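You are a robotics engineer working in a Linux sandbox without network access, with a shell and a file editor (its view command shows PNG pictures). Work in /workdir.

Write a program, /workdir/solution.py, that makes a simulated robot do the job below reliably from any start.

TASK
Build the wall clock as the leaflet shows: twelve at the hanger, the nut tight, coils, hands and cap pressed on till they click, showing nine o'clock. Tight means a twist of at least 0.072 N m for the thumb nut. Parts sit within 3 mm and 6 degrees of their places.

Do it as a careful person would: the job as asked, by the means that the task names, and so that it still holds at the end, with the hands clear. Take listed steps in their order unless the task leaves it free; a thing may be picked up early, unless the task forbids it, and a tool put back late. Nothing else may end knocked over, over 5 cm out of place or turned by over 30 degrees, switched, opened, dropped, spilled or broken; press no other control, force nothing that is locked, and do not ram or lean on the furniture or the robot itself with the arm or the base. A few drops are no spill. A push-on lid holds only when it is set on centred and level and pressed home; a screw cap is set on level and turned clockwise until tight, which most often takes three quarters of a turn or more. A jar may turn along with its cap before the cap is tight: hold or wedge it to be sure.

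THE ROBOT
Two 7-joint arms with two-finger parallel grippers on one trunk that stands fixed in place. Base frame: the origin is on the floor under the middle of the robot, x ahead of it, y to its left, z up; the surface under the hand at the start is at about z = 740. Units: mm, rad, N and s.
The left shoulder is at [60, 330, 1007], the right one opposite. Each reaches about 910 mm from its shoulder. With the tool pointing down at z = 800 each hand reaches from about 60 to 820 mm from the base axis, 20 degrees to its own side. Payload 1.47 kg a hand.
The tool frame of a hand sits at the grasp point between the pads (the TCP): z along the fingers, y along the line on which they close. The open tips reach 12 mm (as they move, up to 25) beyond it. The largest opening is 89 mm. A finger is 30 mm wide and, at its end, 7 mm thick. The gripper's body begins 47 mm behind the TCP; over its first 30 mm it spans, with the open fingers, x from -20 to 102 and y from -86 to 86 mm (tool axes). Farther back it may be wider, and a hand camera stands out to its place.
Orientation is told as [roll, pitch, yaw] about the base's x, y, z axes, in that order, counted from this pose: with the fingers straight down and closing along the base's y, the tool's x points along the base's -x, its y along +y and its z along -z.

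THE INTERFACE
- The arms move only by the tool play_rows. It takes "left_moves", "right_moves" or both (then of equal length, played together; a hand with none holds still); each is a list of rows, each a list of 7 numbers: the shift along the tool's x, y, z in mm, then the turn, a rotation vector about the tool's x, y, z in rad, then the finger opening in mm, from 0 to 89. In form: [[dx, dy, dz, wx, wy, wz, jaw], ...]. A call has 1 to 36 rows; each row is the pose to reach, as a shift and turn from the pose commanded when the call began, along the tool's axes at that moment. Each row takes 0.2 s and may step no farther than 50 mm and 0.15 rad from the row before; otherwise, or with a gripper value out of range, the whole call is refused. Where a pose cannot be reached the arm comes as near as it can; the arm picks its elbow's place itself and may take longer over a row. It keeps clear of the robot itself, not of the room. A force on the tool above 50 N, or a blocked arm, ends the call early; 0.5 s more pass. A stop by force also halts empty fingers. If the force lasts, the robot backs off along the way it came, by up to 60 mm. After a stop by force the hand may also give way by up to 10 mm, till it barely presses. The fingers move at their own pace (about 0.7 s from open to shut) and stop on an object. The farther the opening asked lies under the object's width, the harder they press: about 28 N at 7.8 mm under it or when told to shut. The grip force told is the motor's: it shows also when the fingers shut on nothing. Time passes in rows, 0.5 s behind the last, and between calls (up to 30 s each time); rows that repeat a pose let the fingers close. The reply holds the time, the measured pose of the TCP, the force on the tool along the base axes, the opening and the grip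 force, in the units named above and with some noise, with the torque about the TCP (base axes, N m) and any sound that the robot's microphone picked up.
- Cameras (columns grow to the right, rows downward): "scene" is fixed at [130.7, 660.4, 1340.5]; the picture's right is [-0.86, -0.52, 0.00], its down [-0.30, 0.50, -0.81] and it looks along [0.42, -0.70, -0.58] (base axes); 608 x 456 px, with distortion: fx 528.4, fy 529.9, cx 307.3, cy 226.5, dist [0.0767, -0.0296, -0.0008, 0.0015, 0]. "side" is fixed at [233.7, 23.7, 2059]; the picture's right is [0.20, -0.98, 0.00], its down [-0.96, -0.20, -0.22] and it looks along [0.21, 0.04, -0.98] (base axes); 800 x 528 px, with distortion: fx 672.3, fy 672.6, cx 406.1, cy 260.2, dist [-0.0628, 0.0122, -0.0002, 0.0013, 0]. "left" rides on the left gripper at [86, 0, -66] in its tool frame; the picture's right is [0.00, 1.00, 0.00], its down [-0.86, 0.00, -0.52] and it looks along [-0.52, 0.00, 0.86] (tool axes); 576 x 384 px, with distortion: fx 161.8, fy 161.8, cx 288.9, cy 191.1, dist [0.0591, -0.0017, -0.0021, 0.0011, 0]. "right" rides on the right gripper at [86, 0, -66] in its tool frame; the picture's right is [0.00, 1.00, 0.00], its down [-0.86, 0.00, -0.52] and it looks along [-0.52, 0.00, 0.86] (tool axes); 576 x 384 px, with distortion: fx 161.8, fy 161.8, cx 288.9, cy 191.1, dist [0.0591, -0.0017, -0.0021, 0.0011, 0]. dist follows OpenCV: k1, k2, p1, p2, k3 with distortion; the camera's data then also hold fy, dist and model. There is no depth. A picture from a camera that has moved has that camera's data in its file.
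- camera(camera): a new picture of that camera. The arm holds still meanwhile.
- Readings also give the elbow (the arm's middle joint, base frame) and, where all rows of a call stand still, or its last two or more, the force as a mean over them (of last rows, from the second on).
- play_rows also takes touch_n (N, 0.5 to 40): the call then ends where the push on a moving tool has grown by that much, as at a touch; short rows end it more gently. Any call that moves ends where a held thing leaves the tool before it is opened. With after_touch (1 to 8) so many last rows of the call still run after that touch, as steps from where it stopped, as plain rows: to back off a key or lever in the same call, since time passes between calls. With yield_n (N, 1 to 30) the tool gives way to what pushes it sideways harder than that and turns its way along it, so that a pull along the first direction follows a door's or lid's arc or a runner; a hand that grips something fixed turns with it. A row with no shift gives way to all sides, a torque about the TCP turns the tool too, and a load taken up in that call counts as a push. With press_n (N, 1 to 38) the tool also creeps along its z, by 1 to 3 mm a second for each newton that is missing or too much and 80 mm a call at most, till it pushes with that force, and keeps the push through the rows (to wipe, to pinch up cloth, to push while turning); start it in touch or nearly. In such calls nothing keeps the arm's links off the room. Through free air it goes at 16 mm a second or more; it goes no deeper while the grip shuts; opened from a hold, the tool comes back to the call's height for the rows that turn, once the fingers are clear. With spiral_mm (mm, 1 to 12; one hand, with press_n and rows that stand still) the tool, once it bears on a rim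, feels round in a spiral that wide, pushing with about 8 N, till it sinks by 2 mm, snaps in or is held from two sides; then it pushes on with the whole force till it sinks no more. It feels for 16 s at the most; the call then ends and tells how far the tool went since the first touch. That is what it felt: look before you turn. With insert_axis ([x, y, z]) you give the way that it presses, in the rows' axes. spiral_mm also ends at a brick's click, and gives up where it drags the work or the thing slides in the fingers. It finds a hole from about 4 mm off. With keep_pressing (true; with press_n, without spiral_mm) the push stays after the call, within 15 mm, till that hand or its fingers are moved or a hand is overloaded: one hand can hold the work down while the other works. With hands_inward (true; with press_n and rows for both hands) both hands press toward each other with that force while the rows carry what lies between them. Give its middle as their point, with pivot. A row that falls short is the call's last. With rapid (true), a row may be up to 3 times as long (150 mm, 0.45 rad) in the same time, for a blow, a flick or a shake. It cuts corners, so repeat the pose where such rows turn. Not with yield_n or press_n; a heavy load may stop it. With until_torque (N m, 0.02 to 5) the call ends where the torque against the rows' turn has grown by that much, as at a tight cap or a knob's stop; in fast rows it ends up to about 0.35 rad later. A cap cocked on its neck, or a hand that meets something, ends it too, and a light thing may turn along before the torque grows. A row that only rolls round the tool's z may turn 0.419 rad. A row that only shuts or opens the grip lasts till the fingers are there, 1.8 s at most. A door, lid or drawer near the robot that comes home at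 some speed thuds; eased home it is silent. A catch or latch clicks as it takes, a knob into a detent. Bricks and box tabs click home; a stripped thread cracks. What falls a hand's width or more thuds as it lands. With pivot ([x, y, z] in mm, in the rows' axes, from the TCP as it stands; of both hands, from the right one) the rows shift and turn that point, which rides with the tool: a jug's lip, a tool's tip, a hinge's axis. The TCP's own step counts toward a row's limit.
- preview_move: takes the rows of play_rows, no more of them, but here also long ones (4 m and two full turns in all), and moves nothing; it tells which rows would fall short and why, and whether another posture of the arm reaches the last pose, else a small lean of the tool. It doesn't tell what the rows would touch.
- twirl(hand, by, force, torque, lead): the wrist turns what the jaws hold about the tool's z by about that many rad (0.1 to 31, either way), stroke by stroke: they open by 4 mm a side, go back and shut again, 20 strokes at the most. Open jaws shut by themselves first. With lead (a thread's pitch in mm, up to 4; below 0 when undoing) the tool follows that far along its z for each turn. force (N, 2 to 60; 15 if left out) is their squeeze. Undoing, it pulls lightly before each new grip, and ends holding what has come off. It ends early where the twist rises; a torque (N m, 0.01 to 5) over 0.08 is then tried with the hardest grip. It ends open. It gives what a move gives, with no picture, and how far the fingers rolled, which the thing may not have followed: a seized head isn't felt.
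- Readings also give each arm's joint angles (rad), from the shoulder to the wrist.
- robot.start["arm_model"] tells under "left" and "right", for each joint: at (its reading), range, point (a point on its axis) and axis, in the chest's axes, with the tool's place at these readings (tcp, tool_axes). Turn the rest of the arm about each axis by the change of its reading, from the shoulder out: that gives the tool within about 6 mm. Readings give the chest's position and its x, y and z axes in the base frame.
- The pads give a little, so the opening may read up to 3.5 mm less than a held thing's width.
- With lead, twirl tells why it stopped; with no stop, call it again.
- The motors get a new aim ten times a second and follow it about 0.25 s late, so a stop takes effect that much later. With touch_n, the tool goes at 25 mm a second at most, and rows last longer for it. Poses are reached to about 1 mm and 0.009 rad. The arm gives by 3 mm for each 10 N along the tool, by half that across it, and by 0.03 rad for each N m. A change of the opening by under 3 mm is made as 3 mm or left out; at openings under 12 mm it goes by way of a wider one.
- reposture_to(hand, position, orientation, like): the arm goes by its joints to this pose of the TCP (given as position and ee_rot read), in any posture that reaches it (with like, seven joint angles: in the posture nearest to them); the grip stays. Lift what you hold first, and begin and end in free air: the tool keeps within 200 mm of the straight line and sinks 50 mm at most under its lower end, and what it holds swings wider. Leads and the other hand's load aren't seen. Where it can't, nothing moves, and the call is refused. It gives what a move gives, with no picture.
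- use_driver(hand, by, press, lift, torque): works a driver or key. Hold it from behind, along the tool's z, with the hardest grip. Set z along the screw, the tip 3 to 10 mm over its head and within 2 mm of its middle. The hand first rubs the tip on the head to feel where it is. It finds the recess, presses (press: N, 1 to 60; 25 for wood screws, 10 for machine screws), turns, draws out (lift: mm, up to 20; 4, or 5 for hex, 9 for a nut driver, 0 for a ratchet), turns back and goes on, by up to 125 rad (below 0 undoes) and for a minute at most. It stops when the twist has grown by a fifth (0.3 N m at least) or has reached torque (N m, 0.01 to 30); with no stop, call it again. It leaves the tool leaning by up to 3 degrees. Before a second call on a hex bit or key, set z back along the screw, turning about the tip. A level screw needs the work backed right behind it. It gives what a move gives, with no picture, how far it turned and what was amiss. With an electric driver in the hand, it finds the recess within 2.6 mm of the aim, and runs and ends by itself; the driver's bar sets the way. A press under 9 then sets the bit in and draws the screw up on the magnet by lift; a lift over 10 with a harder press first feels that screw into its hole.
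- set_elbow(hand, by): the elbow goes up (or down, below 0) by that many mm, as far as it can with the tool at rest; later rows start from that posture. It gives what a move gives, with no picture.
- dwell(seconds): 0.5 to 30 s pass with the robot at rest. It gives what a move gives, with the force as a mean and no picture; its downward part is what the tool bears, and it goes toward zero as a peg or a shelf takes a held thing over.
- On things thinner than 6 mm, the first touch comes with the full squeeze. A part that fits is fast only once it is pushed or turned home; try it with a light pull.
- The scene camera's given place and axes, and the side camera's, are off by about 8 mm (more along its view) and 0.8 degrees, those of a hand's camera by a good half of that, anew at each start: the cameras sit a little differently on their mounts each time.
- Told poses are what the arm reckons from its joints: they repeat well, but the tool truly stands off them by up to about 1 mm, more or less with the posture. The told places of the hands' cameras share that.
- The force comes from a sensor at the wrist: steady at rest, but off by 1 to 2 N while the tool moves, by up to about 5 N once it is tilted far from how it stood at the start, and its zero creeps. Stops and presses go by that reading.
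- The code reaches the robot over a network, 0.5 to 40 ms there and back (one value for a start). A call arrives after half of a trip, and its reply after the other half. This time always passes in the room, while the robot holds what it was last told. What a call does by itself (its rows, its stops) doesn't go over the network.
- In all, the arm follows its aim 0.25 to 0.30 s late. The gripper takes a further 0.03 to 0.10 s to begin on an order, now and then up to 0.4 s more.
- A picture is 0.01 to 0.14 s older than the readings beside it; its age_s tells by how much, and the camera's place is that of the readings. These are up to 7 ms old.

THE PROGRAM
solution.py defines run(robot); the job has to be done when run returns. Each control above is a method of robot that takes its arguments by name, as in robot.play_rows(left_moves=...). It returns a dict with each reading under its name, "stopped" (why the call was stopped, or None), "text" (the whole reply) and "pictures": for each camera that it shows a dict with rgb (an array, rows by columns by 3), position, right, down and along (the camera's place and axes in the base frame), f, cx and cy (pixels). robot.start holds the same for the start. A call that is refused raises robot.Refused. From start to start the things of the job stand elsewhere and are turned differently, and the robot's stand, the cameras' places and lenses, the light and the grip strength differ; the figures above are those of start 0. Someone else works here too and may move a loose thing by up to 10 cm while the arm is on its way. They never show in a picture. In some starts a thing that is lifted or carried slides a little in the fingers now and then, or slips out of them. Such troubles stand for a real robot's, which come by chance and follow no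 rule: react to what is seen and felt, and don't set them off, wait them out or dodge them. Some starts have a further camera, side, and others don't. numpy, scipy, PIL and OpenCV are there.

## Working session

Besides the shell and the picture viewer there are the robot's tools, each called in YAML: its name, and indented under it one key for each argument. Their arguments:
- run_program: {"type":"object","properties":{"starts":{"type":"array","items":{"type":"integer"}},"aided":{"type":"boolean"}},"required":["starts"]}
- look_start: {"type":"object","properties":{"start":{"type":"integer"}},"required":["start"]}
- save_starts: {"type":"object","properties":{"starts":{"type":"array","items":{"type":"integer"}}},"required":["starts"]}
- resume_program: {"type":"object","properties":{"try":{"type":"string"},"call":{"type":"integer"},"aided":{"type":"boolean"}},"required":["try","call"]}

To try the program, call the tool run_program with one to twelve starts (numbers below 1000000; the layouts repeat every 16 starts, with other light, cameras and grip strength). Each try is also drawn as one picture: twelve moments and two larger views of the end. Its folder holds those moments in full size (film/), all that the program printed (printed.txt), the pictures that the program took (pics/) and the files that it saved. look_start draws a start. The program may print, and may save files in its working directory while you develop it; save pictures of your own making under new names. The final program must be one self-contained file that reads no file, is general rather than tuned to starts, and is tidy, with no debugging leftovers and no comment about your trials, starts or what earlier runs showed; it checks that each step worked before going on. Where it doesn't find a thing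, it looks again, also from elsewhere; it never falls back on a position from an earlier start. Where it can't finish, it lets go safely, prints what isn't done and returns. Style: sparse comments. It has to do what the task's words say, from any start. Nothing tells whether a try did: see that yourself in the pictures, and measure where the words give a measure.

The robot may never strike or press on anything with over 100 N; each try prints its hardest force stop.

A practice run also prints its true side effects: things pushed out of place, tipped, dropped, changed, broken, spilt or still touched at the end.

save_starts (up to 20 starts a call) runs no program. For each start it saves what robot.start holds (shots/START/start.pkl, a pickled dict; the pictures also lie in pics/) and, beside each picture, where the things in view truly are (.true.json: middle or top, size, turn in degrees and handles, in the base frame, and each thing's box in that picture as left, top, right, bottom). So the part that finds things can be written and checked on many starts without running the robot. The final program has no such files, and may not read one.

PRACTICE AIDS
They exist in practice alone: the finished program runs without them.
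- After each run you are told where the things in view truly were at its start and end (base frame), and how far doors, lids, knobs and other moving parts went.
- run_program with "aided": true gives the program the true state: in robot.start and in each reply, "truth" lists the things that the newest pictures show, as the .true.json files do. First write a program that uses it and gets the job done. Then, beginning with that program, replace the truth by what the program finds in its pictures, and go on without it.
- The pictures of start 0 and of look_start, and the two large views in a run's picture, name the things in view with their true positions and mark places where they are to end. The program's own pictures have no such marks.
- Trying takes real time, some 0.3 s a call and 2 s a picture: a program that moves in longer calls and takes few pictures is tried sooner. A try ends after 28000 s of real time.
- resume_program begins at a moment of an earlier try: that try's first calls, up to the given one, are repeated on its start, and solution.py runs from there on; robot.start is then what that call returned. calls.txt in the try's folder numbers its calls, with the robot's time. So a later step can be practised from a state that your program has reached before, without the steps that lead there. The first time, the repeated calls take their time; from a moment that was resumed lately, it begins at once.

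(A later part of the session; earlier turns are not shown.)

```bash
cd /workdir && cat p5_find.py p2_shapes.py
```

```text
class Plan:
    """A grid over the table onto which pictures are redrawn as seen from above."""

    def __init__(self, centre, yaw, xs, ys, cell, level):
        x, y = np.meshgrid(np.arange(*xs, cell), np.arange(*ys, cell), indexing="ij")
        self.points = centre * vec(1, 1, 0) + np.stack([x, y, 0 * x], -1) @ spin(UP * yaw).T
        self.points[..., 2] = level(self.points)
        self.cell = cell

    def redraw(self, view, blockers=()):
        """Log colours, and a weight that is 0 where the view doesn't show the surface."""
        rays = view.place - self.points
        valid = view.sees(self.points) & (rays[..., 2] > 0.45 * np.linalg.norm(rays, axis=-1))
        for body in blockers:
            near = valid & (apart(self.points, body.p) < 260)
            climb = rays[near] / rays[near][:, 2:]
            valid[near] = np.min([body.distance(self.points[near] + rise * climb) for rise in range(0, 56, 5)], 0) > 4
        weight = valid * (rays[..., 2] / np.linalg.norm(rays, axis=-1)) ** 4 / np.linalg.norm(rays, axis=-1)
        return np.log(view.colours(self.points) + 12), weight

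    def blend(self, views):
        drawn = [self.redraw(view) for view in views]
        total = sum(weight for _, weight in drawn)
        return sum(image * weight[..., None] for image, weight in drawn) / (total[..., None] + 1e-12), total > 0

    def largest(self, mask, close=5):
        mask = cv2.morphologyEx(mask.astype(np.uint8), cv2.MORPH_CLOSE, np.ones((close, close)))
        count, labels, stats, _ = cv2.connectedComponentsWithStats(cv2.morphologyEx(mask, cv2.MORPH_OPEN, np.ones((3, 3))))
        return self.points[labels == 1 + stats[1:, 4].argmax()] if count > 1 else np.zeros((0, 3))


def tones(image):
    """Brightness, warmth and greenness of log colours."""
    red, green, blue = np.moveaxis(image, -1, 0)
    return np.stack([(red + green + blue) / 3, red - blue, green - (red + blue) / 2], -1).astype(np.float32)


def contrast(image, valid, cell, gains):
    """How far each cell's tones stand off the surface around it, those tones, and that surface's."""
    nearest = ndimage.distance_transform_edt(~valid, return_distances=False, return_indices=True)
    rough = cv2.GaussianBlur(image * valid[..., None], (0, 0), 8 / cell) / (
        cv2.GaussianBlur(valid.astype(np.float32), (0, 0), 8 / cell)[..., None] + 1e-9)
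    filled = np.where(valid[..., None], image, rough[tuple(nearest)])
    coded = np.uint8(np.clip((filled - 2.4) * 78, 0, 255))
    ground = tones(cv2.medianBlur(coded, int(24 / cell) * 2 + 1) / 78 + 2.4)
    seen = cv2.GaussianBlur(tones(filled), (0, 0), 0.7)
    gap = np.linalg.norm((seen - ground) * gains, axis=-1)
    for axis in (0, 1):
        stride, length = round(9 / cell), seen.shape[axis]
        stripe = np.median([np.take(seen, np.clip(np.arange(length) + k * stride, 0, length - 1), axis) for k in range(-7, 8)], 0)
        gap = np.minimum(gap, np.linalg.norm((seen - stripe) * gains, axis=-1) * 1.2)
    return gap, seen, ground


# Darkness, least warmth, contrast 5 to 10 mm out, and darkness of the middle.
LOOKS = {"coil": (-0.22, 0.3, 0.45, -0.05), "nut": (-0.48, 0.62, 0.56, -0.8), "cap": (-0.13, 0.17, 0.17, 0.05),
         "hour": (-0.6, -0.8, 0.55, -0.8), "minute": (-0.85, 0.08, 0.4, -0.85)}


class Spot(Body):
    """Something small that lies there, and how unlike each kind of part it looks."""

    def __init__(self, p, look=None):
        super().__init__("spot", p)
        self.unlike = {kind: 2.5 if look is None else np.linalg.norm(np.subtract(look, usual) / vec(0.15, 0.17, 0.1, 0.25))
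                       for kind, usual in LOOKS.items()}


def find_spots(plan, views, blockers, least=0.14):
    """On the clock's face only colour counts, so that its numerals aren't taken for things."""
    on_face = plan.points[..., 2] > LOOSE_TOP
    gains = np.where(on_face[..., None], vec(0, 1.2, 2.2), vec(1, 1.5, 2))
    total, stand, seen, offs = np.full(on_face.shape, 1e-12), 0, 0, 0
    for view in views:
        image, weight = plan.redraw(view, blockers)
        if not weight.any():
            continue
        gap, tone, ground = contrast(image, weight > 0, plan.cell, gains)
        weight = weight * cv2.erode(np.uint8(weight > 0), np.ones((3, 3)))
        total, stand = total + weight, stand + weight * np.minimum(gap, 0.6)
        seen, offs = seen + weight[..., None] * tone, offs + weight[..., None] * (tone - ground)
    stand, seen, offs = stand / total, seen / total[..., None], offs / total[..., None]
    smooth = cv2.GaussianBlur(stand, (0, 0), 4 / plan.cell)
    peaks = (smooth == ndimage.maximum_filter(smooth, int(11 / plan.cell) * 2 + 1)) & (smooth > least)
    spots = []
    for index in map(tuple, np.argwhere(peaks)):
        weight = stand ** 2 * (apart(plan.points, plan.points[index]) < 13)
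        p = (plan.points * weight[..., None]).sum((0, 1)) / weight.sum()
        away = apart(plan.points, p)
        disc, ring = away < 8, (away > 5) & (away < 10)
        look = (np.percentile(offs[disc, 0], 25), np.percentile(seen[disc, 1], 20), np.median(stand[ring]),
                np.median(offs[away < 3, 0]))
        spots.append(Spot(vec(*p[:2], plan.points[index][2] - 4), None if on_face[index] else look))
    return spots


def slide(body, views, shifts, others=()):
    """Moves the body by whichever shift lays its edges best on the pictures' and scores it."""
    total, count = np.zeros(len(shifts)), 1e-9
    for view in views:
        points, tangents = seen_edges(body, view, others)
        if len(points) > 3:
            every = 1 + len(points) // 150
            points, tangents = points[::every], tangents[::every]
            pixels, _, twice = view.edge_normals(points, tangents)
            rates = np.stack([view.project(points + axis) - view.project(points - axis) for axis in np.eye(3) / 2])
            found = sample(view.soft_tensor, pixels + np.tensordot(shifts, rates, 1))
            total += np.maximum(np.einsum("spk,pk->sp", found, np.float32(twice)), 0).sum(1)
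            count += len(points)
    body.p, body.score = body.p + shifts[total.argmax()], total.max() / count
    return body


def best_of(bodies):
    return max(bodies, key=lambda body: body.score)


def grid(span, step, heights=(0,)):
    steps = np.arange(-span, span + 0.01, step)
    return vec(*[(x, y, z) for x in steps for y in steps for z in heights if math.hypot(x, y) <= 1.1 * span])


def resting(kind, axes, centre, level):
    body = Body(kind, 0 * UP, axes)
    body.p = vec(*(centre - body.middle)[:2], level - body.skin()[:, 2].min())
    return body


def tipped_axes(tilts, around):
    return [leaning(towards, rad(tilt)) for tilt in tilts
            for towards in np.linspace(0, 2 * math.pi, 1 + int(around * math.sin(rad(tilt))), endpoint=False)]


def colour_cue(body, views):
    """Credit for a dark hole and a pale pearl wherever this pose would show them, a debit where they are missing."""
    def tone(view, points):
        return tones(np.log(view.colours(points) + 12))

    credit = 0.0
    for view in views:
        eye = unit(view.place - body.p)
        facing = -eye @ body.axes[:, 2]
        if body.kind in ("coil", "cap") and facing > 0.2 and view.sees(body.p):
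            radii = (1.3, 7) if body.kind == "coil" else (0.6, 3.3)
            hole, ring = (np.median(tone(view, body.world(circle(0 * UP, r)[:, :3]))[:, 0]) for r in radii)
            credit += min(1, facing / 0.6) * np.clip((ring - hole - 0.12) / 0.3, -0.6, 1)
        pearl = body.world(11.9 * UP)
        if body.kind == "coil" and facing < 0.2 and view.sees(pearl):
            patch = tone(view, np.vstack([circle(pearl, r, eye)[:, :3] for r in (1.5, 3)]))
            wood = tone(view, body.world(circle(8 * UP, 8)[:, :3]))
            credit += np.clip((np.median(wood[:, 1]) - np.percentile(patch[:, 1], 75) - 0.06) / 0.15, -1, 1)
    return 0.15 * credit / len(views)


def colour_mask(kind, view, around):
    """The pixels that are blue, for the hour hand, or else black."""
    tone = tones(np.log(view.rgb + 12))
    light, warm, green = np.moveaxis(tone, -1, 0)
    ground = np.percentile(sample(light, view.project(around)), 60)
    return np.uint8(warm < -0.45 if kind == "hour" else (light < ground - 0.55) & (abs(warm) < 0.45) & (green > -0.17))


def patch_at(mask, view, points):
    """The connected patch of the mask on which most of the points fall."""
    labels = cv2.connectedComponents(mask * view.open)[1]
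    hit = sample(np.float32(labels), view.project(points).round()).astype(int)
    return labels == (np.bincount(hit[hit > 0]).argmax() if hit.any() else -1)


def hand_guesses(kind, centre, views):
    """Carves the clock hand out of the space by the views, and lays the model along it either way round."""
    cells = centre + np.stack(np.meshgrid(*[np.arange(-48, 48, 1.5)] * 2, np.arange(-11, 45, 1.5)), -1)
    hits, misses = np.zeros((2, *cells.shape[:3]))
    for view in views:
        pixels = view.project(cells)
        shown = sample(view.open, pixels) > 0
        hit = sample(colour_mask(kind, view, centre + grid(30, 5)), pixels) > 0
        hits, misses = hits + (shown & hit), misses + (shown & ~hit)
    guesses = []
    for share in (9, 2.6):
        labels, _ = ndimage.label((hits >= 2) & (hits > share * misses), np.ones((3, 3, 3)))
        near = labels[(apart(cells, centre) < 14) & (labels > 0)]
        if len(near) < 20:
            continue
        cloud = cells[labels == np.bincount(near).argmax()]
        along = np.linalg.svd(cloud - cloud.mean(0), full_matrices=False)[2][0]
        for way, roll in itertools.product((along, -along), (0, 25, -25, 60, -60, 100, -100, 150, -150, 180)):
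            hub = cloud.mean(0) + way * (np.percentile((cloud - cloud.mean(0)) @ way, 2) + 6)
            side = unit(np.cross(UP, way))
            axes = np.c_[way, side, np.cross(way, side)] @ spin(vec(rad(roll), 0, 0))
            guesses.append(Body(kind, hub - 3 * axes[:, 2], axes))
    return guesses


def box_guesses(centre, views):
    """Finds the movement's box, however it lies, then tries the shaft on it in every way that it could stand."""
    shifts = grid(17.5, 2.5, range(0, 37, 4))
    boxes = [slide(resting("box", axes @ spin(UP * rad(yaw)), centre, TABLE), views, shifts)
             for axes in tipped_axes((0, 12, 24, 36, 50, 70, 90), 22) for yaw in range(0, 90, 15)]
    boxes.sort(key=lambda body: -body.score)
    best = best_of(fit(body, views, (5, 4, 3, 2, 1.2)) for body in boxes[:20])
    alike = [best.axes @ spin(vec(flip, 0, 0)) @ spin(UP * quarter * math.pi / 2) for flip in (0, math.pi) for quarter in range(4)]
    return [Body("movement", best.p - axes @ MIDDLES["movement"], axes) for axes in alike]


def upright_guesses(kind, centre, bench, views):
    """Finds the hub or the shaft by itself, then turns the part about it."""
    core, others = SHAFT if kind == "movement" else SOLIDS[kind][:1], bench.screens(centre)
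    cores = [slide(Body(kind, vec(*place[:2], level), solids=core), views, grid(9, 1.3), others)
             for place in centre + grid(28, 14) for level in set(bench.level_at(place + grid(8, 8)))]
    p = fit(best_of(cores), views, (1.5, 1), SHIFTS[:2], others).p
    turned = [slide(Body(kind, p, spin(UP * rad(yaw))), views, grid(0, 1), others) for yaw in range(0, 360, 3)]
    return sorted(turned, key=lambda body: -body.score)[:2]


def settle(body, views, freedom, others):
    fit(body, views, (2.5, 1.8, 1.2), freedom, others)
    again = slide(body.copy(), views, grid(1.5, 0.5, (-1, -0.5, 0, 0.5, 1) if freedom[:, 2].any() else (0,)), others)
    return best_of(fit(one, views, (1.2, 0.8, 0.8), freedom, others) for one in (body, again))


def locate(kind, centre, bench, views):
    """Poses of such a part near centre, the one that the views bear out best first."""
    others, levels = bench.screens(centre), bench.level_at(centre + grid(14, 7))
    low, top = max(levels.min(), bench.level_at(centre) - 12), min(levels.max(), bench.level_at(centre) + 12)
    centre = vec(*centre[:2], top)
    if kind == "movement":
        guesses, shifts = upright_guesses(kind, centre, bench, views) + box_guesses(centre, views), grid(2, 1, (-1, 0, 1))
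    elif kind in POINTING:
        guesses = hand_guesses(kind, centre, views) + upright_guesses(kind, centre, bench, views)
        shifts = grid(3, 1, (-2, -1, 0, 1, 2))
    else:
        tilts = {"coil": (0, 20, 40, 90, 120, 140, 160), "nut": (0, 20, 40, 65, 90), "cap": (0, 180)}[kind]
        guesses = [resting(kind, axes, centre, top) for axes in tipped_axes(tilts, 15)]
        shifts = grid(9, 1.3, {low - top, *np.arange(0, low - top, -2.5)})
    for body in guesses:
        slide(body, views, shifts, others)
        body.score += colour_cue(body, views)
    guesses.sort(key=lambda body: -body.score)
    fitted = [settle(body.copy(), views, SHIFTS if kind == "cap" else FREE, others) for body in guesses[:6]]
    if kind == "cap":
        middle = best_of(fitted).middle
        fitted = [fit(Body(kind, middle - 5 * axes[:, 2], axes), views, (0.8, 0.8), SHIFTS, others)
                  for axes in tipped_axes(range(60, 181, 15), 20)]
    fitted = [body for body in fitted if body.tilt > (1 + (kind in ROUND)) * LEVEL or body.p[2] > bench.level_at(body.middle) + 3]
    for guess in sorted(guesses, key=lambda body: body.tilt > 0.3)[:3 if kind in ("movement", *POINTING) else 1]:
        for level in set(bench.level_at(guess.middle + grid(3, 3))):
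            flat = slide(Body(kind, vec(*guess.p[:2], level), spin(UP * guess.yaw)), views, grid(4, 0.8), others)
            flat = settle(flat, views, FLAT, others)
            flat.score = fit(flat.copy(), views, (0.8, 0.8), SHIFTS, others).score + 0.025
            fitted.append(flat)
    for body in fitted:
        gap = bench.support(body.skin()).min()
        body.score += colour_cue(body, views) - 0.03 * max(0, gap - 0.8, -gap - 1.5)
    return sorted(fitted, key=lambda body: -body.score)
def line(a, b, gap=1.5):
    a, b = np.array(a, float), np.array(b, float)
    count = max(2, round(np.linalg.norm(b - a) / gap))
    shares = (np.arange(count)[:, None] + 0.5) / count
    return np.c_[a + shares * (b - a), np.tile(unit(b - a), (count, 1))]


def circle(centre, radius, axis=UP, gap=1.5):
    angles = np.linspace(0, 2 * math.pi, int(np.clip(2 * math.pi * radius / gap, 10, 120)), endpoint=False)[:, None]
    first = unit(np.cross(axis, vec(0.31, 0.89, 0.13)))
    outward = np.cos(angles) * first + np.sin(angles) * np.cross(axis, first)
    return np.c_[centre + radius * outward, np.cross(axis, outward)]


class Tube:
    """Solids give their distance to points, and the edges seen from an eye as rows of point and tangent."""

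    def __init__(self, radius, low, high, hole=0.0, at=(0.0, 0.0)):
        self.radius, self.low, self.high, self.hole, self.at = radius, low, high, hole, vec(*at, 0)
        self.rims = np.vstack([circle(self.at + z * UP, r) for z in (low, high) for r in (radius, hole) if r])

    def distance(self, p):
        r = np.hypot(p[..., 0] - self.at[0], p[..., 1] - self.at[1])
        across = np.maximum(r - self.radius, self.hole - r) if self.hole else r - self.radius
        return np.maximum(across, np.maximum(self.low - p[..., 2], p[..., 2] - self.high))

    def edges(self, eye):
        towards = eye - self.at
        swing = math.acos(min(1, self.radius / max(1e-6, math.hypot(*towards[:2]))))
        feet = [self.at + self.radius * heading(bearing(towards) + side * swing) for side in (-1, 1) if swing]
        return np.vstack([self.rims] + [line(foot + self.low * UP, foot + self.high * UP) for foot in feet])


class Prism:
    def __init__(self, corners, low, high, gap=2.0):
        self.low, self.high = low, high
        feet = np.c_[corners, np.zeros(len(corners))]
        ends = np.roll(feet, -1, 0)
        self.normals = unit(np.cross(ends - feet, UP))
        self.levels = (self.normals * feet).sum(1)
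        self.lines = np.vstack([line(a + z * UP, b + z * UP, gap) for a, b in zip(feet, ends) for z in (low, high)]
                               + [line(a + low * UP, a + high * UP, gap) for a in feet if high - low > 5])

    def distance(self, p):
        return np.maximum((p @ self.normals.T - self.levels).max(-1), np.maximum(self.low - p[..., 2], p[..., 2] - self.high))

    def edges(self, eye):
        return self.lines


def box(xs, ys, zs, gap=3.0):
    return Prism([(xs[0], ys[0]), (xs[1], ys[0]), (xs[1], ys[1]), (xs[0], ys[1])], *zs, gap)


def pointer(half, shoulder, length, thick):
    return Prism([(4, -half), (shoulder, -half), (length, 0), (shoulder, half), (4, half)], 0, thick, 1.5)


class Ball:
    def __init__(self, radius, z, cut=None):
        self.radius, self.centre = radius, z * UP
        self.cut = z - radius if cut is None else cut

    def distance(self, p):
        return np.maximum(np.linalg.norm(p - self.centre, axis=-1) - self.radius, self.cut - p[..., 2])

    def edges(self, eye):
        outline = circle(self.centre, self.radius, unit(eye - self.centre), 1.0)
        rim = circle(self.cut * UP, math.sqrt(max(0.01, self.radius ** 2 - (self.centre[2] - self.cut) ** 2)), gap=1.0)
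        facing = ((rim[:, :3] - self.centre) * (eye - rim[:, :3])).sum(1) > 0
        shown = (facing != (eye[2] < self.cut)) & (self.cut > self.centre[2] - self.radius)
        return np.vstack([outline[outline[:, 2] > self.cut], rim[shown]])


class Marks:
    def __init__(self, *rows):
        self.rows = np.vstack(rows)

    def distance(self, p):
        return np.full(p.shape[:-1], 999.0)

    def edges(self, eye):
        return self.rows


@lru_cache(64)
def skin_of(solids):
    rows = np.vstack([solid.edges(vec(*eye) * 999) for solid in solids for eye in ((1, 0, 0), (0, 1, 0), (1, 1, 0))])
    return np.unique(rows[:, :3].round(1), axis=0)


class Body:
    """Solids at a pose; a body can itself be a solid of another."""

    def __init__(self, kind, p, axes=np.eye(3), solids=None):
        self.kind, self.p, self.axes = kind, np.array(p, float), axes
        self.solids = solids or SOLIDS[kind]
        self.score = 0.0

    @property
    def middle(self):
        return self.world(MIDDLES.get(self.kind, 0 * UP))

    @property
    def tilt(self):
        return math.acos(np.clip(self.axes[2, 2], -1, 1))

    @property
    def yaw(self):
        return bearing(self.axes[:, 0])

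    def copy(self):
        return Body(self.kind, self.p, self.axes, self.solids)

    def skin(self):
        return self.world(skin_of(tuple(self.solids)))

    def within(self, p, axes):
        return Body(self.kind, (self.p - p) @ axes, axes.T @ self.axes, self.solids)

    def riding(self, p, axes):
        return Body(self.kind, p + axes @ self.p, axes @ self.axes, self.solids)

    def world(self, local):
        return self.p + local @ self.axes.T

    def distance(self, points):
        local = (points - self.p) @ self.axes
        return np.min([solid.distance(local) for solid in self.solids], 0)

    def edges(self, eye):
        rows = np.vstack([solid.edges((eye - self.p) @ self.axes) for solid in self.solids])
        points, tangents = self.world(rows[:, :3]), rows[:, 3:] @ self.axes.T
        return np.c_[points, tangents][~self.hides(points, eye)]

    def hides(self, points, eye):
        steps = vec(0.6, 1.4, 2.5, 4, 6.5, 10, 14, 19, 25, 33, 42)[:, None, None]
        return self.distance(points + steps * unit(eye - points)).min(0) < -0.12


# Each part stands on its own z = 0; its x points to twelve, or along a clock hand.
PINS = [60 * heading(k * math.pi / 2) for k in range(4)]
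BAY = [box(sorted((x0 - 8, x1 - 8)), sorted((side * y0, side * 32)), (8, 16.6))
       for side in (1, -1) for x0, x1, y0 in ((-32, 32, 28.75), (28.75, 32, 14), (-28.75, -32, 14))]
SHAFT = [Tube(4, 15, 28.7), Tube(2.6, 28.7, 36.8), Tube(1.5, 36.8, 48.4)]
SOLIDS = {
    "board": [box((-140, 140), (-280, 280), (-12, 0), 8)],
    "case": [Tube(78, 8, 23.4, 70), box((76, 104), (-12, 12), (18, 20)), *BAY,
             *[Tube(r, low, high, at=pin[:2]) for pin in PINS for r, low, high in ((6.2, 8, 24), (2.8, 24, 33.6))]],
    "face": [Tube(80, 0, 4), Tube(79, 4, 12, 72.5)],
    "dial": [Marks(circle(4 * UP, 4.05, gap=1.0), *[circle(pin + 4 * UP, 3.35, gap=1.0) for pin in PINS])],
    "movement": [box((-35.6, 19.4), (-27.5, 27.5), (0, 15)), *SHAFT],
    "box": [box((-27.5, 27.5), (-27.5, 27.5), (-7.5, 7.5), 6)],
    "coil": [Tube(10.4, 0, 8, 3.0), Ball(4.5, 11.9)],
    "nut": [Tube(10.9, 0, 7.5, 4.3)],
    "hour": [Tube(6.9, 0, 6.8, 2.7), pointer(2.4, 25.5, 31, 3.6)],
    "minute": [Tube(5.9, 0, 6.7, 1.7), pointer(2.25, 37.3, 45.5, 3.8)],
    "cap": [Ball(6.5, 5.0, 0)],
    "pin": [Tube(2.8, 4, 9.6)],
    "shaft": SHAFT,
    "spot": [Tube(11, 0, 17)],
}
MIDDLES = {"movement": vec(-8, 0, 8), "coil": vec(0, 0, 5), "nut": vec(0, 0, 4), "hour": vec(7, 0, 3),
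           "minute": vec(14, 0, 3), "cap": vec(0, 0, 5)}
POINTING = {"hour": math.pi / 2, "minute": 0.0}
ROUND = ("coil", "nut", "cap")
LEVEL = rad(9)
```

```bash
cd /workdir && cat dev2.py devlog.py t3.py s22.py s28.py s18.py; ls runs | tail -12
```

```text
import time as _time, traceback as _tb, functools as _ft
np.set_printoptions(precision=2, suppress=True, linewidth=200)
_G = {}
_KIND = {'coil': 'hour coil', 'nut': 'thumb nut', 'cap': 'pearl cap', 'hour': 'hour hand', 'minute': 'minute hand', 'movement': 'clock movement', 'dial': 'pink clock face', 'face': 'pink clock face', 'case': 'clock case', 'board': 'green work board'}
_CTR = {'coil': (0, 0, 8.2), 'nut': (0, 0, 4), 'cap': (0, 0, 5.7), 'hour': (12.5, 0, 3.5), 'minute': (20, 0, 3.5), 'movement': (-8, 0, 24.3), 'dial': (0, 0, 6.4), 'face': (0, 0, 6.4), 'case': (13, 0, 17), 'board': (0, 0, 5)}
_YAW = {'hour': 180, 'minute': 90, 'movement': 90, 'dial': 90, 'face': 90}
def _say(*a):
    r = _G['r']; print('  #%d t%.0f' % (r.n, r.last.get('t', 0)), *a, flush=True); print('   >>>', *a, file=r.log, flush=True)
def _desc(b):
    if b is None: return 'None'
    s = '%s p%s yaw %.1f tilt %.0f sc %.2f' % (b.kind, b.p.round(1), math.degrees(b.yaw), math.degrees(b.tilt), b.score)
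    ts = [t for t in _G['r'].truth.values() if t['name'] == _KIND.get(b.kind)]
    if ts:
        c = b.world(vec(*_CTR[b.kind])); t = min(ts, key=lambda t: np.linalg.norm(c - t['centre']))
        s += ' | err %s T%d' % ((c - t['centre']).round(1), t['tilt'])
        if b.kind in _YAW: s += ' dyaw %.1f' % wrap(math.degrees(b.yaw) - t['yaw'] - _YAW[b.kind], 360)
    return s
def _spy(owner, name, show, tag=True):
    f = owner[name] if isinstance(owner, dict) else getattr(owner, name)
    @_ft.wraps(f)
    def g(*a, **k):
        r = _G['r']; old = r.tag; t0 = _time.process_time()
        if tag: r.tag = (name, next((x if isinstance(x, str) else x.kind for x in a if isinstance(x, (str, Body))), ''), r.n)
        try: out = f(*a, **k)
        finally: r.tag = old
        if show:
            text = show(out, *a, **k)
            if text: _say(name, text, '[%.1fs]' % (_time.process_time() - t0))
        return out
    if isinstance(owner, dict): owner[name] = g
    else: setattr(owner, name, g)
def _grasp(g): return 'None' if not g else 'az %.0f lean %.0f x_up %.2f pt %s jaw %.0f' % (math.degrees(bearing(g.axes[:, 0])), math.degrees(math.acos(-g.axes[2, 2] * .99999)), g.axes[2, 0], g.held.world(grip_of(g.body)[1]).round(1), g.jaw)
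def _state(j):
    _pickle.dump(dict(bench=_flat(j.bench), mounts={a.side: a.mount for a in (j.left, j.right)}), open('s%03d.pkl' % _G['r'].n, 'wb'))
def _flat(b):
    f = lambda x: None if x is None else (x.kind, x.p, x.axes, [f(s) for s in x.solids if isinstance(s, Body)])
    return dict(board=f(b.board), case=f(b.case), face=f(b.face), movement=f(b.movement), face_on=b.face_on, movement_in=b.movement_in, spots=[(s.p, 0, s.unlike) for s in b.spots])
_g = globals()
_spy(Job, 'overview', lambda o, j, *a: _state(j) or ' / '.join(_desc(b) for b in (j.bench.board, j.bench.case, j.bench.face, j.bench.movement)))
_spy(Job, 'prepare', lambda o, j: 'mounts %s %s' % (j.left.mount * [1, 1, 1, 100, 100, 100], j.right.mount * [1, 1, 1, 100, 100, 100]))
_spy(Job, 'survey', lambda o, j, **k: _state(j) or ' '.join('%s(%d,%d,%d|%.1f)' % (min(s.unlike, key=s.unlike.get), *s.p, min(s.unlike.values())) for s in j.bench.spots))
_spy(Job, 'sight_face', lambda o, j, **k: _state(j) or _desc(j.bench.face))
_spy(Job, 'confirm', lambda o, j, b, l: '%s %.2f' % (b.kind, b.score), False)
_spy(Job, 'sight_case', lambda o, j: _state(j) or _desc(j.bench.case))
_spy(Job, 'sight_post', lambda o, j, *a: _state(j) or '%s clock %s' % (_desc(o[0]), _desc(j.bench.face)))
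_spy(Job, 'examine', lambda o, j, k, p: _state(j) or '%s at %s -> %s' % (k, p.round(), _desc(o)))
_spy(_g, 'locate', lambda o, *a: _desc(o[0]), False)
_spy(Job, 'feel_cap', lambda o, j, ps: '%s <- tilt %.0f' % (_desc(o), math.degrees(ps[0].tilt)))
_spy(_g, 'on_post', lambda o, k, s, *a: '%s off %s' % (_desc(o), o and (o.p - s).round(1)), False)
_spy(_g, 'plan_fitting', lambda o, *a: _grasp(o), False)
_spy(_g, 'plan_ferry', lambda o, *a: '%s %s' % (o and o[0].side, _grasp(o and o[1])), False)
_spy(_g, 'plan_laying', lambda o, b, a, s: 'None' if o is None else '%s z_axis %s -> %s' % (o[0].round(1), o[1][:, 2], _desc(a.held.riding(*o))), False)
_spy(_g, 'held_as_seen', lambda o, b, v: 'expected %s seen %s' % (b.p.round(1), _desc(o)), False)
_spy(Job, 'seize', lambda o, j, a, *r: '%s width %.1f' % (a.side, a.width))
_spy(Job, 'hover', lambda o, j, *a: _state(j) or '%s' % o.round(1))
_spy(Job, 'ease_in', lambda o, j, p, *a: 'off %s' % (j.left.p - p).round(1))
_spy(Job, 'push_home', lambda o, j, g: 'fastened %s' % j.left.fastened)
_spy(Job, 'screw_down', lambda o, j, g: 'fastened %s' % j.left.fastened)
_spy(Job, 'turn_in_place', lambda o, j, *a: 'done')
_spy(Job, 'roll', lambda o, j, c, a, l, x: '%s %s -> %s stopped %s' % (a.side, l[0].round(1), l[-1].round(1), a.stopped))
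_spy(Job, 'drag', lambda o, j, c, a, l, x: '%s %s -> %s' % (a.side, l[0].round(1), l[-1].round(1)))
_spy(Job, 'recover', lambda o, j: 'done')
_spy(Job, 'fit_movement', lambda o, j: '%s %s' % (o, _desc(j.bench.movement)), False)
_spy(Arm, 'press', lambda o, a, f: '%s fastened %s foot %s F %s' % (f, a.fastened, a.held and a.carried.p.round(1), a.force), False)
_spy(Arm, 'lower', lambda o, a, p, *r, **k: (a.held or a.width < 6) and 'short %.2f foot %s F %s' % (o, a.held and a.carried.p.round(1), a.force), False)
_fit0 = fit
def fit(body, views, *a, **k):
    p0 = body.p.copy(); out = _fit0(body, views, *a, **k)
    if len(views) == 1: _say('  fit1', out.kind, 'shift', (out.p - p0).round(1), 'tool', (views[0].tool.T @ (out.p - p0)).round(1), 'sc %.2f' % out.score)
    return out
_run0 = run
def run(robot):
    _G['r'] = robot
    import builtins, sys
    keep = open('out.txt', 'w')
    def tee(*a, file=None, flush=False):
        builtins.print(*a, file=file or keep, flush=True)
        if file is None and not str(a[0]).startswith('  #'): builtins.print('#%d' % robot.n, *a)
    _g['print'] = tee
    try: _run0(robot)
    except Exception: print(_tb.format_exc())
    _say('END')
_init0 = Job.__init__
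def _init(s, r): _init0(s, r); _G['job'] = s
Job.__init__ = _init
_has0 = held_as_seen
def held_as_seen(body, view):
    b = _G['job'].bench; ref = b.face if b.face_on else b.case
    chk = _fit0(ref.copy(), [view], (3, 2, 1.2, 0.8), SHIFTS[:2], [body])
    _say('  refcheck', ref.kind, (chk.p - ref.p).round(1), '%.2f' % chk.score)
    return _has0(body, view)


import pickle as _pickle
_ARM_MODEL = {'left': {'at': [0.47176, -0.10681, 0.03508, 2.03174, 0.00401, 1.21632, -2.63597], 'range': [[-3.05433, 3.05433], [-2.02458, 2.05949], [-3.05433, 3.05433], [-0.05236, 3.15905], [-3.05433, 3.05433], [-1.65806, 3.10669], [-3.05433, 3.05433]], 'point': [[60.0, 330.0, 0.0], [60.0, 330.0, 0.0], [32.2, 344.2, 291.3], [77.8, 318.8, 296.9], [382.3, 150.0, 250.8], [382.3, 150.0, 250.8], [448.8, 113.2, 153.8]], 'axis': [[0.0, 0.0, -1.0], [0.4545, 0.8908, 0.0], [0.0949, -0.0484, -0.9943], [0.4853, 0.8743, 0.0037], [-0.8207, 0.454, 0.3469], [0.4841, 0.875, 0.0], [-0.0002, 0.0001, 1.0]], 'slides': [False, False, False, False, False, False, False], 'tcp': [448.8, 113.2, 4.0], 'tool_axes': [[-1.0, -0.0003, -0.0002], [-0.0003, 1.0, -0.0001], [0.0002, -0.0001, -1.0]]}, 'right': {'at': [1.71636, -0.81629, -1.17286, 2.0272, -0.73775, 1.52193, -2.4014], 'range': [[-3.05433, 3.05433], [-2.02458, 2.05949], [-3.05433, 3.05433], [-0.05236, 3.15905], [-3.05433, 3.05433], [-1.65806, 3.10669], [-3.05433, 3.05433]], 'point': [[60.0, -330.0, 0.0], [60.0, -330.0, 0.0], [91.0, -541.2, 200.7], [136.8, -520.4, 215.5], [426.7, -326.3, 256.2], [426.7, -326.3, 256.2], [482.8, -275.1, 159.2]], 'axis': [[0.0, 0.0, 1.0], [-0.9894, -0.1451, 0.0], [0.1057, -0.7209, 0.685], [-0.475, 0.5686, 0.6716], [0.7376, 0.6735, -0.0485], [-0.6743, 0.7385, -0.0002], [0.0003, 0.0001, -1.0]], 'slides': [False, False, False, False, False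, False, False], 'tcp': [482.9, -275.1, 9.4], 'tool_axes': [[-1.0, 0.0001, -0.0003], [0.0001, 1.0, 0.0001], [0.0003, 0.0001, -1.0]]}}
class _Log:
    def __init__(s, robot):
        s._r = robot; s.start = dict(robot.start); s.start.setdefault('arm_model', _ARM_MODEL); s.Refused = robot.Refused; s.n = 0; s.tag = None; s.last = robot.start; s.k = 0; s.log = open('log.txt', 'w'); s.truth = {}
    def __getattr__(s, name):
        f = getattr(s._r, name)
        def call(**kw):
            r = f(**kw); s.n += 1
            if r.get('truth'):
                names = {t['name'] for t in r['truth']}
                s.truth = {k: t for k, t in s.truth.items() if t['name'] not in names}
                s.truth.update({(t['name'], tuple(t['centre'])): t for t in r['truth']})
            if name == 'camera':
                s.k += 1
                _pickle.dump(dict(s.last, pictures=r['pictures'], truth=r.get('truth'), tag=s.tag), open('c%03d.pkl' % s.n, 'wb'))
                print(s.n, 'camera', kw['camera'], s.tag, file=s.log); return r
            if 'left_position' in r: s.last = r
            short = ' '.join('%s=%s' % (k.replace('_moves', ''), np.round(v, 2).tolist() if isinstance(v, (list, float)) and 'moves' not in k else v if 'moves' not in k else (len(v), [round(x, 2) for x in v[-1]])) for k, v in kw.items() if k != 'like')
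            std = ('t:', 'left_', 'right_', 'chest', 'left joints', 'right joints')
            extra = [l for l in r['text'].split('\n') if not l.split(':')[0].endswith(('position', 'rot', 'force', 'torque', 'width', 'angles', 'elbow', 'axes', 'z of', 'truth')) and not l.startswith('t:')]
            side = 'right' if ('right_moves' in kw or 'right' in (kw.get('hand'), kw.get('camera'))) else 'left'
            print(s.n, name, short, '->', r.get('t'), *[r.get(side + k) for k in ('_position', '_ee_rot', '_force', '_ft_torque', '_gripper_width', '_gripper_force')], extra, file=s.log, flush=True)
            return r
        return call
_run = run
def run(robot):
    _run(_Log(robot))
import pickle, glob, re, sys, os, time
os.chdir('/workdir')
for _f in sorted(glob.glob('p[1-9]_*.py')): exec(compile(open(_f).read(),_f,'exec'))
np.set_printoptions(precision=2,suppress=True,linewidth=170)
DATA={2:'007_start2',**{s:f'008_start{s}' for s in (0,1,3,4,6,7,11,13,14,15)}}
def lv(run,n,mounts=None):
    r=pickle.load(open(f'runs/{run}/c{n:03d}.pkl','rb'))
    side=list(r['pictures'])[0]; p=r['pictures'][side]
    if side not in('left','right'): return None
    R=Rotation.from_euler('xyz',r[side+'_ee_rot']).as_matrix()@DOWN; t=np.array(r[side+'_position'])
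    v=View(p,t,R,r[side+'_gripper_width'],mounts[side] if mounts else np.zeros(6)); v.truth=r.get('truth'); v.tag=r.get('tag'); v.side=side; v.n=n
    return v
def views(run,mounts=None,tag=None):
    out=[]
    for l in open(f'runs/{run}/log.txt'):
        w=l.split()
        if w[1]=='camera' and w[2] in('left','right') and (tag is None or tag in l): out.append(lv(run,int(w[0]),mounts))
    return out
def group(vs):
    g={}
    for v in vs:
        if isinstance(v.tag,tuple): g.setdefault((v.tag[0],tuple(v.tag[1])),[]).append(v)
    return g
def montage(ims, cols, path='v/a.png'):
    h=max(i.shape[0] for i in ims); w=max(i.shape[1] for i in ims); rows=(len(ims)+cols-1)//cols
    o=np.zeros((rows*h,cols*w,3),np.uint8)
    for k,i in enumerate(ims): o[(k//cols)*h:(k//cols)*h+i.shape[0],(k%cols)*w:(k%cols)*w+i.shape[1]]=np.clip(i,0,255)
    cv2.imwrite(path,o[:,:,::-1])
def zoom(v,c,half,S,pts=(),gamma=1.0,text=None):
    u0,v0=np.clip(np.round(v.project(np.array(c,float))).astype(int),0,[576,384])-half
    pad=cv2.copyMakeBorder(v.rgb,200,200,200,200,0)
    im=np.clip(cv2.resize(pad[v0+200:v0+200+2*half,u0+200:u0+200+2*half],None,fx=S,fy=S,interpolation=cv2.INTER_CUBIC),0,255)
    im=(255*(im/255.)**gamma).astype(np.uint8)
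    cols=[(255,0,0),(0,0,255),(255,0,255),(0,200,255),(255,255,0),(0,255,0)]
    for k,P in enumerate(pts):
        for uv in (v.project(np.array(P,float).reshape(-1,3))-[u0,v0]+0.5)*S-0.5: cv2.circle(im,tuple(np.round(uv).astype(int)),1,cols[k%6],-1)
    if text: cv2.putText(im,str(text),(2,11),0,0.4,(255,255,0),1)
    return im
def elev(v,c,z0,z1,half,S,gamma=1.0):
    d=v.place-np.array([c[0],c[1],0]); d[2]=0; d=unit(d); e=np.cross(UP,d)
    a,b=np.meshgrid(np.arange(-half,half,1/S),np.arange(z1,z0,-1/S))
    uv=v.project(vec(c[0],c[1],0)+a[...,None]*e+b[...,None]*UP).astype(np.float32)
    im=(255*(np.clip(cv2.remap(v.rgb,uv[...,0],uv[...,1],cv2.INTER_CUBIC),0,255)/255)**gamma).astype(np.uint8)
    for z in range(z0,z1):
        if z%2==0:
            for y in range(-half+half%2,half,2): cv2.circle(im,(int((y+half)*S),int((z1-z)*S)),2 if (z%10==0 or y==0) else 1,(255,0,0) if z%10==0 else (0,0,255),-1)
    return im
MOUNTS=pickle.load(open('mounts.pkl','rb'))
KIND={'hour coil':'coil','thumb nut':'nut','pearl cap':'cap','hour hand':'hour','minute hand':'minute','clock movement':'movement'}
def true_body(t):
    k=KIND[t['name']]; yaw=rad(t['yaw'])+{'hour':math.pi,'minute':math.pi/2,'movement':math.pi/2}.get(k,0)
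    off={'hour':12.5,'minute':20,'movement':-8}.get(k,0)
    return Body(k,vec(*t['centre'][:2],t['foot_top_z'][0])-off*heading(yaw),spin(UP*yaw))
def truth_of(vs,name,c):
    ts=[t for v in vs for t in v.truth if t['name']==name]
    return min(ts,key=lambda t:np.linalg.norm(np.array(t['centre'])-c)) if ts else None
def ortho(v,b,z,xs,ys,S,gamma=0.7):
    x,y=np.meshgrid(np.arange(xs[0],xs[1],1/S),np.arange(ys[1],ys[0],-1/S))
    uv=v.project(b.world(np.stack([x,y,z+0*x],-1))).astype(np.float32)
    im=(255*(np.clip(cv2.remap(v.rgb,uv[...,0],uv[...,1],cv2.INTER_CUBIC),0,255)/255)**gamma).astype(np.uint8)
    for xx in range(xs[0],xs[1],2):
        for yy in range(ys[0],ys[1],2): cv2.circle(im,(int((xx-xs[0])*S),int((ys[1]-yy)*S)),1 if xx%10==0 or yy==0 else 0,(255,0,0),-1)
    return im
def state(run,n):
    fs=sorted(glob.glob(f'runs/{run}/s[0-9]*.pkl')); f=min(fs,key=lambda f:abs(int(re.search(r's(\d+)\.pkl',f)[1])-n))
    d=pickle.load(open(f,'rb')); b=Bench()
    def mk(x):
        if x is None: return None
        o=Body(x[0],x[1],x[2]); o.solids=o.solids+[mk(s) for s in x[3]]; return o
    for k in('board','case','face','movement'): setattr(b,k,mk(d['bench'][k]))
    b.face_on=d['bench']['face_on']; b.movement_in=d['bench'].get('movement_in',False)
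    for p,st,un in d['bench']['spots']:
        s=Spot(p); s.unlike=un; b.spots.append(s)
    return b,d['mounts']
def tagged(run,name,mounts=None):
    g={}
    for l in open(f'runs/{run}/log.txt'):
        w=l.split()
        if len(w)>3 and w[1]=='camera' and f"('{name}'" in l: g.setdefault(eval(l[l.index('('):]),[]).append(int(w[0]))
    return g
exec(open('/workdir/t3.py').read())
exec(open('devlog.py').read().split('class _Log')[0])
class R: start={'arm_model':_ARM_MODEL,'chest axes':np.eye(3),'chest position':[0,0,1007]}
class A:
    def __init__(s,side): s.side=side; s.chain=Chain(R.start,side); s.shoulder=s.chain.points[0]; s.jaw=89; s.balked=[]; s.p=vec(500,0,900)
L,Rr=A('left'),A('right')
if __name__=='__main__':
  for run,n,pin in (('019_start0',248,2),('019_start2',326,3)):
    b,m=state(run,n); clock=b.face
    print(run,[s.p.round() for s in b.spots])
    seat=clock.world(PINS[pin]+4*UP)
    for across in (0,4,7.5,-7.5,10):
      row=[]
      for az in range(-180,180,15):
        g=Grasp(Body('coil',seat),tool_axes(rad(az)),across,1.0,1)
        pts,needs=hand_points(27,21,0); W=g.p+pts@g.axes.T
        room=b.room(W)-needs; k=room.argmin()
        row.append('%5.1f%s'%(room[k],' ' if b.arm_fits(L,g.p,g.axes) else '*'))
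      print(across,''.join(row))
exec(open('/workdir/t3.py').read())
ims=[]
for a in sys.argv[1:]:
    run,n=a.split(':'); n=int(n); G=tagged(run,'examine')
    key=[k for k,v in G.items() if v[0]-3<=n<=v[-1]+1][-1]; b,m=state(run,G[key][-1]); vs=[lv(run,k,m) for k in G[key]]
    name=[k for k,v in KIND.items() if v==key[1]][0]; t=truth_of(vs,name,vs[0].tcp)
    ims+=[zoom(v,t['centre'],18,5,[],gamma=1.3,text=(v.n,t['tilt'])) for v in vs]+[np.zeros((180,180,3))]*(7-len(vs))
montage(ims,7)
exec(open('/workdir/t3.py').read())
run=sys.argv[1]; ns=list(map(int,sys.argv[2].split(',')))
ims=[]
for n in ns:
    im=lv(run,n).rgb.copy().astype(np.uint8); cv2.putText(im,str(n),(3,14),0,0.5,(255,255,0),1); ims.append(im)
montage(ims,int(sys.argv[3]) if len(sys.argv)>3 else 2)
025_start0
025_start14
025_start17
025_start18
025_start19
025_start20
026_start0
026_start14
026_start17
026_start19
026_start20
026_start21
```

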